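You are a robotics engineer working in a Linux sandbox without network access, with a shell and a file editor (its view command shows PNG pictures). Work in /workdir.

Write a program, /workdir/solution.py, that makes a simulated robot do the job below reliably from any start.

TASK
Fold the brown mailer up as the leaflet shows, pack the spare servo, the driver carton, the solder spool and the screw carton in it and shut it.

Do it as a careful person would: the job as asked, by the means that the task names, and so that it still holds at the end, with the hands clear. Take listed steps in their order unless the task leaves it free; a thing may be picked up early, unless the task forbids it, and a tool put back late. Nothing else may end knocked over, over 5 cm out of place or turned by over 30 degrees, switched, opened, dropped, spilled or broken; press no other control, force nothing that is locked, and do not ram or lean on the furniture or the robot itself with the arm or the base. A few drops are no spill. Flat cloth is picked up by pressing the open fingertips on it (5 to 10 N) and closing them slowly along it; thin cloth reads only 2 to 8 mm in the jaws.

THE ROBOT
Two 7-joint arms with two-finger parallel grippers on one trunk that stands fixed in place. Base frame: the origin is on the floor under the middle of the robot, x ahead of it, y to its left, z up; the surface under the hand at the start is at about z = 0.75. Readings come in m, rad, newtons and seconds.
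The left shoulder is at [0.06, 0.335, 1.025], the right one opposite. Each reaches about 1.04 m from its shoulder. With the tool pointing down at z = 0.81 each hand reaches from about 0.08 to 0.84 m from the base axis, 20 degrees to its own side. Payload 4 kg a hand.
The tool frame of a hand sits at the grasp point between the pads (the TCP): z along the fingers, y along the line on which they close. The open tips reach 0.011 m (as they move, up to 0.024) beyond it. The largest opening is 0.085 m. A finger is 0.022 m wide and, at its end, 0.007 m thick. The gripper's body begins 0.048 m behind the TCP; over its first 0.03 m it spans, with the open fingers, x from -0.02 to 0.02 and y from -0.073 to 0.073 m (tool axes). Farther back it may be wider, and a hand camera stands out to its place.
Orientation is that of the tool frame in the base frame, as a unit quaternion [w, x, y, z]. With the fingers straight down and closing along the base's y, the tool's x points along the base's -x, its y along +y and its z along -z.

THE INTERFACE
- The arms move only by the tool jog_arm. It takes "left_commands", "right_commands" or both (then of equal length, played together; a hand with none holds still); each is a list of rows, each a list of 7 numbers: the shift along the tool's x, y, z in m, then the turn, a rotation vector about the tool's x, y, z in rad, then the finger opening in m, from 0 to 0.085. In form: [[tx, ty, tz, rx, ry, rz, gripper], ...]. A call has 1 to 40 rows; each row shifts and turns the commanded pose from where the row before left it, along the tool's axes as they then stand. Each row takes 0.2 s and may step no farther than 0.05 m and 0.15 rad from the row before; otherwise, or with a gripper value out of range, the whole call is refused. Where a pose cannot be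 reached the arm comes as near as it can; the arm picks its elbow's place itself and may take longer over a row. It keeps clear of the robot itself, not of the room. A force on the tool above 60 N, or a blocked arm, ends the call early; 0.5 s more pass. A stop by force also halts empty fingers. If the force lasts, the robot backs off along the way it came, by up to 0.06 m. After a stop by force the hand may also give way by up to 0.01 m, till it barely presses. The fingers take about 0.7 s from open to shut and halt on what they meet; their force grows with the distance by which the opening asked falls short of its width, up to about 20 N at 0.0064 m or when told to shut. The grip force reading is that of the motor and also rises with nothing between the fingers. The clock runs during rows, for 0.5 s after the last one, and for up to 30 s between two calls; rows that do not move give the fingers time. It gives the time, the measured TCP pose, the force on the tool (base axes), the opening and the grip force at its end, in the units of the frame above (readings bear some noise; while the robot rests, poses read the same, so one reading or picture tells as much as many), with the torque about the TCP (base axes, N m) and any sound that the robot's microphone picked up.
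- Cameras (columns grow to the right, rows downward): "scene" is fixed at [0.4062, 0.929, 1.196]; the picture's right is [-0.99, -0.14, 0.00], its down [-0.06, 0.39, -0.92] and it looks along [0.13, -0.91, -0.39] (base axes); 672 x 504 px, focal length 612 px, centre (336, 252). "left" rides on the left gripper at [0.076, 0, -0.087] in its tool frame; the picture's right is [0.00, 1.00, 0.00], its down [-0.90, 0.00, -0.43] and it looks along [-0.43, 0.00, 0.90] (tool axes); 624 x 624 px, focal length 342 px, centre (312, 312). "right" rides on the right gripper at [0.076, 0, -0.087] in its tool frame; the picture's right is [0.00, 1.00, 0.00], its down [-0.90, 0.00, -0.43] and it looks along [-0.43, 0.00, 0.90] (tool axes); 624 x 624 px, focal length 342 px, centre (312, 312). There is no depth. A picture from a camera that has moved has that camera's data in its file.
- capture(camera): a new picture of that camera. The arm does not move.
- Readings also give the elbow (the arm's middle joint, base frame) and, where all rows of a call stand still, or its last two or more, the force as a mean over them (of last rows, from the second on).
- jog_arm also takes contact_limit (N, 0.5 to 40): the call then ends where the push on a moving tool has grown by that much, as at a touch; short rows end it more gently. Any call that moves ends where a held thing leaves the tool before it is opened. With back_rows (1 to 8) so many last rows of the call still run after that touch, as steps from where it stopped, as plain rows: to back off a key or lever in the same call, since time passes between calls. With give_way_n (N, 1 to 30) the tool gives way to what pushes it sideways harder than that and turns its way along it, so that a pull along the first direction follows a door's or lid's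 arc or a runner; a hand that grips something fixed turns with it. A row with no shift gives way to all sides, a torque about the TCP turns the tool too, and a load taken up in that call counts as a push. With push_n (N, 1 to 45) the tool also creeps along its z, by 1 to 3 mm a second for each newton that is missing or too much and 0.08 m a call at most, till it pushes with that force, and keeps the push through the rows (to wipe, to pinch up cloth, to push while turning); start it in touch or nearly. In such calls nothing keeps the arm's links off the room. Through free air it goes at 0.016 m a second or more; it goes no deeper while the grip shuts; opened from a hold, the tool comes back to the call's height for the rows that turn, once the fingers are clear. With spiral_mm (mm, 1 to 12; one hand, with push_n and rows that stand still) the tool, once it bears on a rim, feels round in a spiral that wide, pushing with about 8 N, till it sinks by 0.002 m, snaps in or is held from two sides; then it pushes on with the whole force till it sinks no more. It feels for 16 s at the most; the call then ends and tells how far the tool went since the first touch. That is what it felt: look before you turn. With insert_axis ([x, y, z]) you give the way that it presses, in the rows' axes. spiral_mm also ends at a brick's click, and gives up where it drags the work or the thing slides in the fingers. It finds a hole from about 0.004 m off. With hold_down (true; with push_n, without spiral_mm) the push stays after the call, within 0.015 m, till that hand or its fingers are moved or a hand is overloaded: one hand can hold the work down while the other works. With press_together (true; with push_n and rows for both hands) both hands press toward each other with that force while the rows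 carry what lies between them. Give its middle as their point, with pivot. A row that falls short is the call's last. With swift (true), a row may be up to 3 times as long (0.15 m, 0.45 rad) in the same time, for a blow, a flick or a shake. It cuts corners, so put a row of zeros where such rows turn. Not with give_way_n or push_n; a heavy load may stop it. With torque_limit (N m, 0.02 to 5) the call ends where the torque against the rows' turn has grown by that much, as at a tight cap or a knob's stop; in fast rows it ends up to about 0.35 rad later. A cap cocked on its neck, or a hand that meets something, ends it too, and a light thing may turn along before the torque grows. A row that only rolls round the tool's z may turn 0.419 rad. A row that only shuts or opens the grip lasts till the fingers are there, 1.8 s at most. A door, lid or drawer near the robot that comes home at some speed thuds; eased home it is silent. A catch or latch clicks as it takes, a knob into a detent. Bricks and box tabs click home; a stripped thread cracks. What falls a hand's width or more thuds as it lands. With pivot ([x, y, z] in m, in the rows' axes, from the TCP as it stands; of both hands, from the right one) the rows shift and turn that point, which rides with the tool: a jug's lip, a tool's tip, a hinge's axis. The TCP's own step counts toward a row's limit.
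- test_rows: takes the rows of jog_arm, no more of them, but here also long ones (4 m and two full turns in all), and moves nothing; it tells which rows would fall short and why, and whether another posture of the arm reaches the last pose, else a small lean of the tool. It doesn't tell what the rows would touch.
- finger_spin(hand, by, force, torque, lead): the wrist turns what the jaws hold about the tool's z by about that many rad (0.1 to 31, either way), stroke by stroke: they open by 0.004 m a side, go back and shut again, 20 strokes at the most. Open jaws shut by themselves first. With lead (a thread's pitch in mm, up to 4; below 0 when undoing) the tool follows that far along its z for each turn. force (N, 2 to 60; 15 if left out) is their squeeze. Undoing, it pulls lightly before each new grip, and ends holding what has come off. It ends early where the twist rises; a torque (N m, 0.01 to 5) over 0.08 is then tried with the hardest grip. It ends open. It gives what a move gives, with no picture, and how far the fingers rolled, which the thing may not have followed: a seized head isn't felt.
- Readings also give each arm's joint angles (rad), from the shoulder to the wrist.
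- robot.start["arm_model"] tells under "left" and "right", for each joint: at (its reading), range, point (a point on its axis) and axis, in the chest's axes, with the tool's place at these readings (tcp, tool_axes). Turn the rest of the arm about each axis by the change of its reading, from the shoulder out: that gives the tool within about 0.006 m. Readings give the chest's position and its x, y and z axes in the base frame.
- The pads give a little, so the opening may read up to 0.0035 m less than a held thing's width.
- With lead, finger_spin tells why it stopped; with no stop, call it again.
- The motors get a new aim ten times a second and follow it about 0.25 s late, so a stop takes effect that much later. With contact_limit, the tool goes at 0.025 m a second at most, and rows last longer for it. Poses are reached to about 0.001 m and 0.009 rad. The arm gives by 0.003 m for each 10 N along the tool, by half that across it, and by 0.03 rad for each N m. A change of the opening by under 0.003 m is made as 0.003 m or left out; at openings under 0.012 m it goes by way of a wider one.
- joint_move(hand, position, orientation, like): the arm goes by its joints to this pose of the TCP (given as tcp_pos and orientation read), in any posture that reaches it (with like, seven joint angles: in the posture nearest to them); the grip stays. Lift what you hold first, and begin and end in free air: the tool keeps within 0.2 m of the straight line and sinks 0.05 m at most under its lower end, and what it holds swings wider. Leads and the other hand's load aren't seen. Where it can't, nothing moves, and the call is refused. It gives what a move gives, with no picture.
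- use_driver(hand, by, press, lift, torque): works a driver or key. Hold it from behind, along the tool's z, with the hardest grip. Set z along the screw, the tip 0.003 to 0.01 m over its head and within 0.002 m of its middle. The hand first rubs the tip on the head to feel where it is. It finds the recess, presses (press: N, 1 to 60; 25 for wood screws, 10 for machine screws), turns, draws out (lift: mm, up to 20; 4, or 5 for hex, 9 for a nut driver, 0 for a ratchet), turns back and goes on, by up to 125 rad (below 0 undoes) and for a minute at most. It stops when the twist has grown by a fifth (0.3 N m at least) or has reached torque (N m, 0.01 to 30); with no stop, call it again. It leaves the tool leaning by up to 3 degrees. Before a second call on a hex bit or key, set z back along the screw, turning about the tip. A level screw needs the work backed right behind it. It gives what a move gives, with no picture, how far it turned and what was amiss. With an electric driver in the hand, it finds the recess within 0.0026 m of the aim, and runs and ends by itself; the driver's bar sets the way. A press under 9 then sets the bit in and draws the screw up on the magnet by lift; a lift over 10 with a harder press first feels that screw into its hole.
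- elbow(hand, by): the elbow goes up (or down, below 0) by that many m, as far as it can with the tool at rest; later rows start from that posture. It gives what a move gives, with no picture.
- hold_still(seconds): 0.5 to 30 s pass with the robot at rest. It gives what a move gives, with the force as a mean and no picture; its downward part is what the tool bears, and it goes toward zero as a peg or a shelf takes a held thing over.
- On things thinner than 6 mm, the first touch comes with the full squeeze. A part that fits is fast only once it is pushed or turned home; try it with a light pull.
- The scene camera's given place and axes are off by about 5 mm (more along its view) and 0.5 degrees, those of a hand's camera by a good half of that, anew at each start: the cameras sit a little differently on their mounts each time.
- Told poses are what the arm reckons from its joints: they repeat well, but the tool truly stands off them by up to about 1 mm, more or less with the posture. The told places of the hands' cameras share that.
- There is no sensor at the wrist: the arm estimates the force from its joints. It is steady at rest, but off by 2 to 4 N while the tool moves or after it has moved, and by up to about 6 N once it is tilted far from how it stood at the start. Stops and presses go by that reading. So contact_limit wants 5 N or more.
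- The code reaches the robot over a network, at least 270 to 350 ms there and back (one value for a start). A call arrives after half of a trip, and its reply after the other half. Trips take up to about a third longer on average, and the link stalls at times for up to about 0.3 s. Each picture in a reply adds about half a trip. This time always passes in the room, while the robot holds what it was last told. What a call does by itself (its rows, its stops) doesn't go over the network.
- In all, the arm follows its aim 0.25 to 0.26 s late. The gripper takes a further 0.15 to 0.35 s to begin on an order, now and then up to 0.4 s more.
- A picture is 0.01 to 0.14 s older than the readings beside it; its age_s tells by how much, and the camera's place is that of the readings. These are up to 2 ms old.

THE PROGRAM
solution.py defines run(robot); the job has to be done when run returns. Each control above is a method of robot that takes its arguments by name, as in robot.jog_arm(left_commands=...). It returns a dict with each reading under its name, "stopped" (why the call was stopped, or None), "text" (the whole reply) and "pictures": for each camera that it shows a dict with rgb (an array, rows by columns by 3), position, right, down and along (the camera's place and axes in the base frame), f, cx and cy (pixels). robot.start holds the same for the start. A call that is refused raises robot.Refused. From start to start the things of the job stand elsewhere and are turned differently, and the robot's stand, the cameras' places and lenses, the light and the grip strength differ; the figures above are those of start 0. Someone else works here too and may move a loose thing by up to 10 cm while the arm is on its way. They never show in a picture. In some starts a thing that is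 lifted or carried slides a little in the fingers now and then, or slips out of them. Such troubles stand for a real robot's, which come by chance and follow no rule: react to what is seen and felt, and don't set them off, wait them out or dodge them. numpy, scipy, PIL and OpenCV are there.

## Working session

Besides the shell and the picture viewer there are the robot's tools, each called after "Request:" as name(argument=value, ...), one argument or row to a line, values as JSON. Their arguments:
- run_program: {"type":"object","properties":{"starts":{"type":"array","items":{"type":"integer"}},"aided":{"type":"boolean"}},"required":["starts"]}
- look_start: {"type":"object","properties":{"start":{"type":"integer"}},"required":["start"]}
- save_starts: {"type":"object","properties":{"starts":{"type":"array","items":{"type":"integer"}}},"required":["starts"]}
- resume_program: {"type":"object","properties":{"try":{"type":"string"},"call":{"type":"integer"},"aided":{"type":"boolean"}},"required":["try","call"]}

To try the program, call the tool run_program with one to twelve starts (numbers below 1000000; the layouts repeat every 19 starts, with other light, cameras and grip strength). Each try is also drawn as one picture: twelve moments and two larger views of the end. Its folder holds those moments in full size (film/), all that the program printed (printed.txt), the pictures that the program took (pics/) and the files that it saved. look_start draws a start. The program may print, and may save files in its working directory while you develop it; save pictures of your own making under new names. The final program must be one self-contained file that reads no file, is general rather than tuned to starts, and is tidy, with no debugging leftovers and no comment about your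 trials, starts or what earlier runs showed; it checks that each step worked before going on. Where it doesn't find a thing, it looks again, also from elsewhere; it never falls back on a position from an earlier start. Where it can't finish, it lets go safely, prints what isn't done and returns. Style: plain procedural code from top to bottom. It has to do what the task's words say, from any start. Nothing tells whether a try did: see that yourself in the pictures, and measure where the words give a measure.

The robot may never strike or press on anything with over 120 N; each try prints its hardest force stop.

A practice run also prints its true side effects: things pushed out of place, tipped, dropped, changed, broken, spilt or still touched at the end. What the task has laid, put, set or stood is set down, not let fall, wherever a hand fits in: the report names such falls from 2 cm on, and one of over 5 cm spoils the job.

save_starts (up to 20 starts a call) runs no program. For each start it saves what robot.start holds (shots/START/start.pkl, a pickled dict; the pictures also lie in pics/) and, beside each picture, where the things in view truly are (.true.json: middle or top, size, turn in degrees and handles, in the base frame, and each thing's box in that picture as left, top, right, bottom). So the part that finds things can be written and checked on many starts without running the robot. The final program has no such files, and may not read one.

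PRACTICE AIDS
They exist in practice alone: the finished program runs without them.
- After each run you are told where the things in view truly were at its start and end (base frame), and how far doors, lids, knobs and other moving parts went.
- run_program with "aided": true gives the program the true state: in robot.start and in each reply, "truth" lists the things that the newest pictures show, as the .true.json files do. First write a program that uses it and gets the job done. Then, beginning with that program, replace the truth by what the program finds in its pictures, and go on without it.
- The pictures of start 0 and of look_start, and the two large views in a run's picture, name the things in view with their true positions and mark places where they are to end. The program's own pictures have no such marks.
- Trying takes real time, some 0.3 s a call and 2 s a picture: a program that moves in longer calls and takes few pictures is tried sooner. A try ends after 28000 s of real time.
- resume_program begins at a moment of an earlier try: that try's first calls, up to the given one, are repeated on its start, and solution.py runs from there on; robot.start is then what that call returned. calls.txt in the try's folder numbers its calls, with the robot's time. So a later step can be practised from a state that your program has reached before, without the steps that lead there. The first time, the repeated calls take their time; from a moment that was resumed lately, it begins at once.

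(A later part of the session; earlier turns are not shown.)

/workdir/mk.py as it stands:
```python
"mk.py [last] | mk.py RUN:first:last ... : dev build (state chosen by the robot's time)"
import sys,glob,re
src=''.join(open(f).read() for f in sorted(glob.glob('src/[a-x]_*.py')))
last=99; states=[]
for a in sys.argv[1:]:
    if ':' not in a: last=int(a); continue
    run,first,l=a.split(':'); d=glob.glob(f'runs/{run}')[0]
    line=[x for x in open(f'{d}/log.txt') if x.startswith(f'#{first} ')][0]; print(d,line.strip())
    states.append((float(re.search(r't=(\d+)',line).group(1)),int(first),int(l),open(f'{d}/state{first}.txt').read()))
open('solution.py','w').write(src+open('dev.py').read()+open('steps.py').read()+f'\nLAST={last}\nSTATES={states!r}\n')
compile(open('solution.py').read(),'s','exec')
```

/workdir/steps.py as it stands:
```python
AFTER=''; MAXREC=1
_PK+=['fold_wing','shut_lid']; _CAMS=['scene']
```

```bash
cd /workdir && cut -c1-230 runs/058_start4/log.txt; cut -c1-200 runs/059_start14/log.txt; cat src/f_fold.py
```

```text
#13 shut the lid call 313 t=716
 look@316 q0.96 (382,171,-89) BW~89 LID~-38 LOW~87 ROW~90 TF~35 err 0.7,0.2,0.1 | LFE=90 LIW=99 LLW=98 LOW=90 LWT=80 RBE=90 RFE=90 RIW=101 RLW=98 ROW=90 RWT=78
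 peek shut_l5 err 0.7,0.2,0.1 | BW=88 FW=90 l:[-196.1  -44.2  130. ] F[ 1.2  0.2 -1.5] g0.0 r:[ 46.9 -53.9  58.4] F[ 0.4 -0.1  0.8] g23.6
 peek shut_l6 err 0.7,0.2,0.1 |  l:[-196.1  -44.2  130. ] F[ 1.   0.2 -1.3] g0.0 r:[ 46.9 -53.8  58.2] F[-0.1 -0.9  1.1] g2.8
  g shut_lid 2.8
 peek shut_l9 err 0.7,0.2,0.1 |  l:[-196.1  -44.2  130.1] F[ 0.9  0.1 -1.1] g0.0 r:[ 46.9 -53.7  58.2] F[ 1.4 -1.4  6.8] g2.8
 peek shut_l12 err 0.7,0.2,0.1 | LID=-38 TF=52 l:[-19.3  99.8 138.8] F[ 2.8 -0.2 -0.4] g85.2 r:[ 46.8 -53.6  58.3] F[ 1.5 -1.5  7.3] g2.8
 peek shut_l13 err 0.7,0.2,0.1 | LID=36 l:[-19.9 -43.6 153.1] F[ 1.5  1.2 -1. ] g85.2 r:[ 46.8 -53.6  58.2] F[ 1.6 -1.4  6.4] g2.8
 peek shut_l14 err 0.7,0.2,0.1 | TF=55 l:[-20.3 -29.5 137.9] F[ 1.4  0.9 -0.9] g48.4 r:[ 46.7 -53.4  58.2] F[ 0.4 -1.   6.6] g2.8
 peek shut_l15 err 0.7,0.2,0.1 | LID=38 TF=91 l:[-19.8 -18.9 116.3] F[ 1.8 -0.8 -0.4] g55.2 r:[ 46.7 -53.4  58.2] F[ 0.4 -1.   5.7] g2.8
 peek shut_l16 err 0.7,0.2,0.1 | LID=36 TF=116 l:[-20.1  -7.1 107. ] F[ 1.2 -2.4  2.2] g46.8 r:[ 46.6 -53.4  58.2] F[ 0.1 -0.7  5.4] g2.8
  g shut_lid 46.8
 peek shut_l20 err 0.7,-0.7,0.1 | BW=91 l:[-20.1  -6.7 106.8] F[ 1.8 -1.3  1.7] g46.8 r:[169.5 -39.  150. ] F[-0.3 -1.  -0.7] g0.0
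 peek shut_l21 err 0.6,-4.7,0.1 | LID=63 TF=105 l:[-19.7 -19.9  78.2] F[ 0.4 -0.1  2.8] g50.4 r:[169.  -39.3 150.1] F[-0.4 -1.  -0.9] g0.0
 peek shut_l23 err 1.7,0.2,-0.9 | LBE=90 LID=91 TF=88 l:[-19.7 -48.   58. ] F[0.5 1.2 5.4] g85.2 r:[169.  -39.3 150. ] F[-0.7 -0.1  0.2] g0.0
 peek shut_l25 err 1.7,0.2,-0.9 |  l:[-195.6  -43.7  129.4] F[ 1.2 -0.8 -2.4] g0.0 r:[169.  -39.5 150.3] F[-0.7 -0.4  0.8] g0.0
 look@342 q1.0 (382,172,-88) BW~91 LID~85 LOW~87 ROW~89 TF~87 err 0.5,-0.5,-0.2 | 
END t= 765.6  []
#7 lock the right side wall and fold the right wing call 186 t=455
 look@189 q0.84 (381,203,-89) BW~88 LID~4 LOW~90 FW~90 err -1.3,0.6,0.1 | FW=90 LBE=90 LFE=90 LIW=102 LOW=90 LWT=77 TF=5
 look@194 q0.75 (376,319,-89) BW~89 LID~2 LOW~90 err -2.2,-0.7,0.7 | BW=90 RBE=86 RFE=87
   lift200 right -0.32>-0.32 dt1.0 Fz 8>8 -2>-2
   lift202 right -0.32>-0.23 dt4.2 Fz 4>4 -2>-2
  g roll_side 9.2
 look@212 q0.82 (377,320,-88) BW~89 LID~5 LOW~86 ROW~89 err -1.0,-1.2,0.9 | RFE=90 RIW=101 ROW=90
 peek fold_w10 err -1.0,-1.2,0.9 | RWT=78 l:[-15.5 -53.4   9.7] F[-3.   1.5 26.5] g2.8 r:[112.3  81.6 101.1] F[ 0.  -2.1 -1.6] g0.0
 peek fold_w11 err -0.0,-2.2,-0.1 | LIW=100 LWT=79 RBE=89 RLW=127 l:[-15.7 -52.6   9.7] F[-3.8  0.6 26.5] g3.2 r:[ 53.1  30.7 101.1] F[ 0.2 -5.1 -1.1] g0.0
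 peek fold_w12 err -0.0,-2.2,-0.1 | RLW=69 l:[-15.6 -52.6   9.7] F[-3.7  0.7 26.6] g3.2 r:[132.2  37.1 101.6] F[ 0.1 -3.9 -2.2] g0.0
 peek fold_w13 err -0.0,-2.2,-0.1 |  l:[-15.6 -52.6   9.7] F[-3.6  0.7 26.4] g3.2 r:[131.6  50.2 101. ] F[-1.4 -4.2 -1.2] g46.0
 peek fold_w14 err -0.0,-2.2,-0.1 | LID=-4 RLW=124 l:[-15.5 -52.6   9.6] F[-3.6  0.9 26.4] g3.2 r:[ 45.6  55.2 101.2] F[-1.2 -6.  -1.3] g46.4
 peek fold_w15 err -3.0,-2.1,1.9 | LID=0 RLW=172 l:[-13.7 -52.4   9.6] F[ 2.3  2.4 24.9] g3.2 r:[ 44.4  55.8 101.3] F[-3.7 -5.  -2. ] g8.0
  g fold_wing 8.0
 peek fold_w17 err -4.0,-2.1,1.9 | BW=83 RLW=99 l:[-13.3 -52.3   9.5] F[ 2.3  2.5 25.5] g3.2 r:[157.4  47.8 100.9] F[-0.4 -4.6 -1.6] g45.6
 peek fold_w18 err -4.0,-2.1,1.9 |  l:[-13.4 -52.4   9.5] F[ 2.   2.4 25.7] g3.2 r:[171.2 -39.4 150.5] F[-1.5 -2.1 -1.2] g0.0
 look@229 q0.92 (378,316,-90) BW~86 LID~-3 LOW~86 ROW~90 RLW~95 err -0.4,-1.0,0.4 | 
 look@233 q0.82 (379,316,-90) BW~86 LID~-3 LOW~89 ROW~90 err -0.4,1.0,0.3 | 
END t= 553.8  []

# ---------------------------------------------------------------- folding
# A side is -1 (left) or 1 (right). One hand holds the mailer down while the other folds.

def hands_for(side):
    """The hand that works on a side, and the one that holds."""
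    return HANDS if side < 0 else HANDS[::-1]


def beside(side):
    """Over one side of the mailer, looking down at it."""
    return pose((side * 170, -40, 150), (-side, 0, 0), leaning(side, 0, 30))


def stand_by(paths, creases=None):
    """Goes along paths that depend on the mailer's place, and again if it has moved meanwhile."""
    for _ in range(4):
        move(paths(), settle=1)
        if look(creases):
            return
    raise Trouble('the mailer does not lie still')


def press(hand, at, newtons, against=0):
    """Presses open fingertips on flat card, braced against a push along v; `at` gives the pose for a height."""
    low = 3 + 11 * abs(at(0)[1][2, 0])
    move({hand: [at(low + 45), at(low + 7)]})
    move({hand: [at(low - 6)]}, step=5, settle=1)
    for _ in range(4):
        excess = S['reply'][hand + '_ft_force'] @ box_frame()[1] - (0, against, newtons)
        if np.abs(excess[1:]).max() < 3:
            break
        move({hand: [shifted(S['aim'][hand], np.clip(excess / (2.4, 2.2, 2.9), -6, 6))]}, step=4, settle=1)
    if S['reply'][hand + '_ft_force'][2] < newtons / 2 or fingertips(hand)[2] > low + 5:
        raise Trouble('the holding hand does not bear on the card')


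def kink_edge(hand, way, edge, length, u, tail):
    """Pushes on the edge of a flat panel and, keeping the push, lifts it by friction about its crease."""
    def at(v, z):
        return pose((u, way * (v + 11), z), TO_FRONT)

    move({hand: [at(edge + 9, 70), at(edge + 9, 10)]})
    move({hand: [at(edge + 9, -2.5)]}, step=5, settle=1)
    felt = edge
    for _ in range(2):
        move({hand: [at(felt - 10, -2.5)]}, step=5, settle=1)
        felt = np.clip(way * fingertips(hand)[1] - 11, edge - 8, edge + 4)
    arc = [at(felt - length + (length - 10) * c, (length - 6) * s - 1) for s, c in map(sincos, np.linspace(0, 33, 8))]
    move({hand: arc + tail}, step=7)


def on_wall(way, angle, radius, camera, lean=0):
    """Fingertips against the outside of the front (way -1) or back (way 1) wall."""
    s, c = sincos(angle)
    ls, lc = sincos(lean)
    return pose((25, way * (54 + radius * c + 1.5 * s + 11 * lc), 1.5 + radius * s - 1.5 * c - 11 * ls),
                camera, leaning(0, way, lean))


def fold_front_wall():
    """Card springs back, so each wall is folded well past upright and held there for a while."""
    def holding(z):
        return pose((0, 20, z), TO_BACK, leaning(0, 1, 31), 85)

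    def pushing(v, z):
        return pose((25, v, z), TO_FRONT)

    move({'left': [holding(150)]})
    stand_by(lambda: {'left': [holding(150)], 'right': [pushing(-135, 130)]})
    for attempt in range(3):
        press('left', holding, 30, 8)
        kink_edge('right', -1, 112, 58, 25, [pushing(-103, 35), pushing(-98, 42), pushing(-91, 47)])
        move({'right': [on_wall(-1, a, 42, TO_FRONT) for a in np.linspace(90, 153 + 3 * attempt, 10)]}, step=8)
        wait(20)
        move({'right': [on_wall(-1, a, 42, TO_FRONT) for a in np.linspace(140, 85, 6)]
              + [pushing(-100, 45), pushing(-135, 130)]}, step=12)
        move({'left': [holding(20), holding(150)]}, settle=1)
        BOX.update({'front': 87, ('front ear', -1): -8, ('front ear', 1): -8})
        look({'front': (0, 110)})
        if BOX['front'] > 68:
            return
    raise Trouble('the front wall does not stay up')


def lift_flap():
    """Stands the tuck flap up, so that the lid and back wall can be raised by it."""
    def holding(z):
        """One finger is on the base, the other stands before the front wall and keeps the blank from sliding."""
        return pose((0, np.interp(z, (16, 50), (-13, -30)), z), (-1, 0, 0), leaning(1, 0, 30), 85)

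    move({'left': [pose((-120, 200, 180), TO_BACK, leaning(0, 1, 10)), pose((-60, 260, 160), TO_FRONT)]})
    for _ in range(3):
        move({'left': [pose((0, 270, 140), TO_FRONT)], 'right': [holding(130)]})
        press('right', holding, 16)
        kink_edge('left', 1, 269.5, 55, 0, [pose((0, 240, 24), TO_FRONT), pose((0, 217, 26), TO_FRONT)])
        move({'left': [pose((0, 262, 30), TO_FRONT), pose((0, 266, 80), TO_FRONT)]}, step=15)
        move({'right': [holding(16), holding(50), holding(120)]})
        BOX['flap'] = 56
        move({'left': [pose((-40, 240, 170), (1, 0, 0), opening=66)], 'right': [on_side_panel(130)]}, settle=1)
        look({'flap': (0, 90), 'lid': (0, 40)})
        if BOX['flap'] > 30:
            return
    raise Trouble('the tuck flap did not come up')


def on_side_panel(z):
    return pose((168, 0, z), (-1, 0, 0), leaning(1, 0, 30), 70)


def raise_back_wall():
    """Pinches the flap and swings it, taut, about the back wall's crease."""
    def on_flap(angle, opening=0):
        lean = np.interp(angle, (100, 145), (0, 15))
        (s, c), (ls, lc) = sincos(angle), sincos(lean)
        return pose((25, 54 + 163 * c - 22 * ls, 163 * s + 22 * lc), (1, 0, 0), leaning(0, -1, lean), opening)

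    first = max(0, BOX['back'] + 0.64 * BOX['lid'] - 3)
    above = [shifted(on_flap(first, 66), (0, np.interp(first, (0, 30), (15, 0)), z)) for z in (58, 0)]
    move({'left': [raised('left', above[0][0][2] - TABLE)] + above})
    move({'left': [on_flap(first, 30), on_flap(first)]}, step=5, settle=4)
    if grip_width('left') < 1:
        raise Trouble('the tuck flap was not caught')
    move({'left': [on_flap(a) for a in np.arange(first + 5, 131, 5)]}, step=18)
    wait(2)
    if grip_width('left') < 1:
        raise Trouble('the tuck flap slipped from the fingers')
    move({'left': [on_flap(a) for a in np.arange(124, 75, -6)]}, step=20)
    move({'left': [on_flap(76, 50)] * 4 + [shifted(on_flap(76, 50), (0, 0, 70))]})


def fold_back_wall():
    def behind(v, z, lean=20):
        return pose((25, v, z), TO_BACK, leaning(0, 1, lean))

    for attempt in range(3):
        if BOX['back'] + BOX['lid'] + BOX['flap'] < 30:
            lift_flap()
        press('right', on_side_panel, 26)
        if BOX['back'] < 50:
            raise_back_wall()
        else:
            move({'left': [raised('left', 255)]})
        arc = [on_wall(1, angle, radius, TO_BACK, lean)
               for angle, radius, lean in ((85, 48, 20), (100, 47, 18), (120, 45, 8), (135, 45, 0), (147, 45, 0))]
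        move({'left': [pose((25, 110, 255), (1, 0, 0)), behind(200, 230, 0), behind(180, 70)]})
        move({'left': arc}, step=10)
        move({'left': [on_wall(1, angle, 45, TO_BACK) for angle in (155, 162 + 2 * attempt)]}, step=5)
        wait(25)
        move({'left': arc[::-1] + [behind(110, 70)]}, step=10)
        move({'left': [behind(170, 90), pose((-190, 170, 150), TO_BACK), beside(-1)]})
        move({'right': [on_side_panel(20), on_side_panel(100), beside(1)]}, settle=1)
        BOX.update({'back': 91, 'lid': 1, 'flap': 4, ('back ear', -1): -24, ('back ear', 1): -24})
        look({'back': (0, 110), 'front': (60, 110)})
        if BOX['back'] > 78:
            return LOOSE.update(back=(74, 98), lid=(-6, 6))
    raise Trouble('the back wall does not stay up')


def on_front_wall(side, height=0, opening=0, back=0):
    """The holding hand astride the front wall, while a side is worked on."""
    s, c = sincos(30)
    slant = min(back, 60) * sincos(BOX['front'])[1]
    return pose((-side * (16 + back * s), -54 - slant, 8.5 + height + back * c),
                (side, 0, 0), leaning(-side, 0, 30), opening)


def has_sprung(side):
    """Whether a side wall that was locked has come open again."""
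    return ('outer', side) in LOOSE and BOX['outer', side] < 75


def take_hold(side):
    """Pinches the front wall, slides the mailer to where that side has room, and presses it down."""
    worker, keeper = hands_for(side)
    for _ in range(3):
        stand_by(lambda: {keeper: [on_front_wall(side, 2, 30, 130)], worker: [beside(side)]}, {'front': (65, 105)})
        if has_sprung(-1) or has_sprung(1):
            raise Trouble('a side wall has sprung open')
        move({keeper: [on_front_wall(side, 2, 30, back) for back in (70, 8, 0)]}, step=20)
        move({keeper: [on_front_wall(side, 2)]}, settle=4)
        if 1 < grip_width(keeper) < 6:
            break
        let_go(side)
    else:
        raise Trouble('the front wall was not caught')
    needed = [(u, v) for u in (-95, 95) for v in (-70, 0, 100, 200)]
    for s in (-1, 1):
        out = 100 if BOX['outer', s] > 80 else 234 if s == side else 210
        needed += [(s * out, v) for v in range(-56, 57, 14)] + [(s * (out - 22), v) for v in (-100, -80, 80, 100)]
    here = np.array([BOX['x'], BOX['y'], BOX['yaw']])
    way = np.r_[best_station(needed, (378, 335 if side > 0 else 170), max(372, S['edge'] + 85)) - here[:2], wrap(WORK_YAW - here[2])]
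    path = []
    for t in np.linspace(0, 1, 2 + int(np.linalg.norm(way * (1, 1, 3)) / 14)):
        BOX.update(zip(('x', 'y', 'yaw'), here + t * way), front=90)
        path.append((on_front_wall(side, 2), beside(side)))
    move({keeper: [p[0] for p in path], worker: [p[1] for p in path]})
    move({keeper: [on_front_wall(side, -7)]}, step=4, settle=1)
    look(hands=[worker])


def let_go(side):
    worker, keeper = hands_for(side)
    move({keeper: [on_front_wall(side, 1)] + [on_front_wall(side, 1, 26)] * 3
          + [on_front_wall(side, 2, 26, back) for back in (60, 130)]}, step=25)
    move({keeper: [beside(-side)], worker: [beside(side)]}, settle=1)


def while_held(side, *folds):
    take_hold(side)
    for fold in folds:
        fold(side)
    let_go(side)
    look()


def fold_ears(side):
    """Kinks both ears of a side inward, then drives open fingers between them to fold them far over."""
    worker = hands_for(side)[0]
    ears = ('front ear', side), ('back ear', side)

    def at(out, v, z=14, opening=0):
        return pose((side * out, v, z), (-side, 0, 0), leaning(side, 0, 55), opening)

    def kink(way):
        return [at(74 + 38 * c, way * (62 - 38 * s)) for s, c in map(sincos, (0, 20, 40, 55))]

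    for _ in range(2):
        move({worker: [at(150, -95, 80), at(112, -90)]})
        move({worker: kink(-1)}, step=10)
        move({worker: [at(110, -50), at(150, -50, 22), at(150, 94, 22), at(112, 94)]}, step=25)
        move({worker: kink(1)}, step=10)
        move({worker: [at(110, 50), at(150, 50, 22), at(150, 0, 22, 70)]}, step=25, settle=2)
        move({worker: [at(115, 0, 14, 70), at(90, 0, 14, 44), at(70, 0, 14, 44), at(50, 0, 14, 50)]}, step=8)
        wait(3)
        move({worker: [at(120, 0, 14, 50), at(160, 0, 60, 50)]}, step=15)
        move({worker: [beside(side)]}, settle=1)
        BOX.update(dict.fromkeys(ears, 87))
        look(dict.fromkeys(ears, (-28, 92)), [worker])
        if min(BOX[ear] for ear in ears) > 30:
            return BOX.update(dict.fromkeys(ears, 87))
    raise Trouble('an ear does not stay folded in')


def by_lid(side, out, v, opening=46):
    """Open fingers that reach in from a side, level with the lid's wing."""
    return pose((side * (out + 6), 57 + v, 100), (-side, 0, 0), leaning(side, 0, 55), opening)


def right_back_wall(side):
    """Nudges the back wall upright; while it leans back, its ears keep the side walls from locking."""
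    worker = hands_for(side)[0]
    move({worker: [by_lid(side, 150, 8), by_lid(side, 80, 8)]})
    move({worker: [by_lid(side, 80, -38)]}, step=10, settle=15)
    move({worker: [by_lid(side, 80, -4), by_lid(side, 150, -4), beside(side)]}, step=15)


def roll_side(side):
    """Sweeps a side wall up, rolls its inner wall over the ears and pinches the tabs into their slots."""
    worker, keeper = hands_for(side)
    chain = {('outer', side): 90, ('top', side): 80, ('inner', side): 100}

    def at(out, z, lean, opening, across, along, v, nod):
        """Puts a point of the hand, given from between the fingertips, at (out, z)."""
        (s, c), (ns, nc) = sincos(lean), sincos(nod)
        return pose((side * (out + across * c - along * s), v, z - across * s - along * c),
                    TO_FRONT, (-side * s * nc, ns, -c * nc), opening)

    def under(out, z, opening=0):
        return at(out, z, 40, opening, opening / 2 + 13, 6, -8, 0)

    def astride(out, z, opening, lean=0, v=15, nod=15):
        return at(out, z, lean, opening, -opening / 2, 0, v, nod)

    def tipped(angle):
        """The holding hand, tipping the mailer about its far edge so that a finger fits under this side."""
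        origin, axes = box_frame()
        place, tool, _ = on_front_wall(side)
        edge, turn = origin + axes @ (-side * 83, 0, 0), rot(axes @ (0, -side, 0), angle)
        return edge + turn @ (place - edge), turn @ tool, 0

    if ('outer', side) in LOOSE and BOX['outer', side] > 80:
        return
    for _ in range(3):
        right_back_wall(side)
        move({worker: [under(215, 90)], keeper: [on_front_wall(side, -3), tipped(0)]})
        move({worker: [under(222, z) for z in (60, 40, 22)], keeper: [tipped(a) for a in (2, 4, 6)]}, step=20, settle=1)
        move({worker: [under(185, 22)]}, step=15)
        move({keeper: [tipped(a) for a in (4, 2, 0)] + [on_front_wall(side, -4), on_front_wall(side, -7)]})
        move({worker: [under(83 + 92 * sincos(a)[1], 1.5 + 92 * sincos(a)[0], np.interp(a, (70, 80, 90), (0, 15, 36)))
                       for a in range(20, 111, 10)]}, step=10)
        move({worker: [astride(85, 48, 36, 38, -4, 3), astride(85, 40, 40, 20, 6, 10), astride(85, 25, 46)]}, step=5)
        move({worker: [astride(85, 13, 38)]}, step=4, settle=2)
        move({worker: [astride(85, 13, 26), astride(85, 14, 18), astride(83, 15, 8), astride(79.5, 16, 0)]},
             step=2, settle=8)
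        shut = grip_width(worker) < 11.5
        move({worker: [astride(89, 16, 20)]}, step=5, settle=4)
        move({worker: [astride(90, 50, 22, 0, 5), astride(90, 95, 22, 0, -10)]}, step=20)
        move({worker: [beside(side)]}, settle=1)
        BOX.update(chain)
        look({('outer', side): (0, 95)}, [worker])
        if shut and BOX['outer', side] > 80:
            return LOOSE.update({('outer', side): (42, 90)})
    raise Trouble('a side wall does not lock in its slots')


def fold_wing(side):
    """Pushes a lid wing round with shut fingers, then squeezes it flat on the lid so that it stays square."""
    worker = hands_for(side)[0]

    def path(opening, *points):
        return {worker: [by_lid(side, out, v, opening) for out, v in points]}

    if BOX['wing', side] > 80:
        return
    for _ in range(2):
        move(path(0, (150, -40), (150, 24), (106, 24)))
        move(path(0, (104, -2), (96, -16), (84, -26), (72, -30), (58, -30), (46, -26)), step=8, settle=3)
        move(path(0, (80, -28), (125, -20)), step=15)
        move(path(46, (125, -7)), settle=4)
        move(path(46, (95, -7), (76, -7), (55, -2), (38, -2)), step=8)
        move(path(0, (38, -2)), settle=16)
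        doubled = 4.5 < grip_width(worker) < 11
        move(path(46, *[(38, -3)] * 4, (80, -5), (150, -10)), step=12)
        move({worker: [beside(side)]}, settle=1)
        BOX['wing', side] = 95 if doubled else 50
        look({('wing', side): (0, 95)}, [worker])
        if doubled and BOX['wing', side] > 70:
            return BOX.update({('wing', side): 95})
        BOX['wing', side] = min(BOX['wing', side], 70)
    raise Trouble('a lid wing does not stay folded')


def lean_lid_back(side):
    """Takes the lid back by its flap; this creases the flap and clears the opening."""
    worker = hands_for(side)[0]

    def on_flap(back, lean, opening=0, above=0):
        (s, c), (ls, lc) = sincos(back), sincos(lean)
        return pose((0, 57 + 105 * s - 33 * ls, 59.5 + 105 * c + 33 * lc + above),
                    (-side, 0, 0), leaning(0, -1, lean), opening)

    for _ in range(2):
        first = max(2, -BOX['lid'])
        move({worker: [pose((side * 170, 20, 250), (-side, 0, 0), opening=70), on_flap(first, 0, 70, 50), on_flap(first, 0, 70)]})
        move({worker: [on_flap(first, 0)]}, settle=5)
        move({worker: list(map(on_flap, np.linspace(first + 8, 85, 9), np.linspace(3, 25, 9)))
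              + list(map(on_flap, np.linspace(80, 42, 5), np.linspace(24, 14, 5)))}, step=12)
        move({worker: [on_flap(42, 14, 50)] * 4
              + [on_flap(42, 8, 50, 60), pose((side * 170, 60, 230), (-side, 0, 0)), beside(side)]}, settle=1)
        BOX.update(lid=-42, flap=56)
        look({'lid': (-70, 10), 'flap': (0, 80)}, [worker])
        if BOX['lid'] < -25:
            return LOOSE.update(lid=(-60, -20), flap=(35, 75))
    raise Trouble('the lid does not stay back')
```

```bash
cd /workdir && cp steps0.py steps.py && cat steps.py && python3 mk.py && rm -rf v/src_060 && cp -r src v/src_060
```

```text
AFTER=''
```

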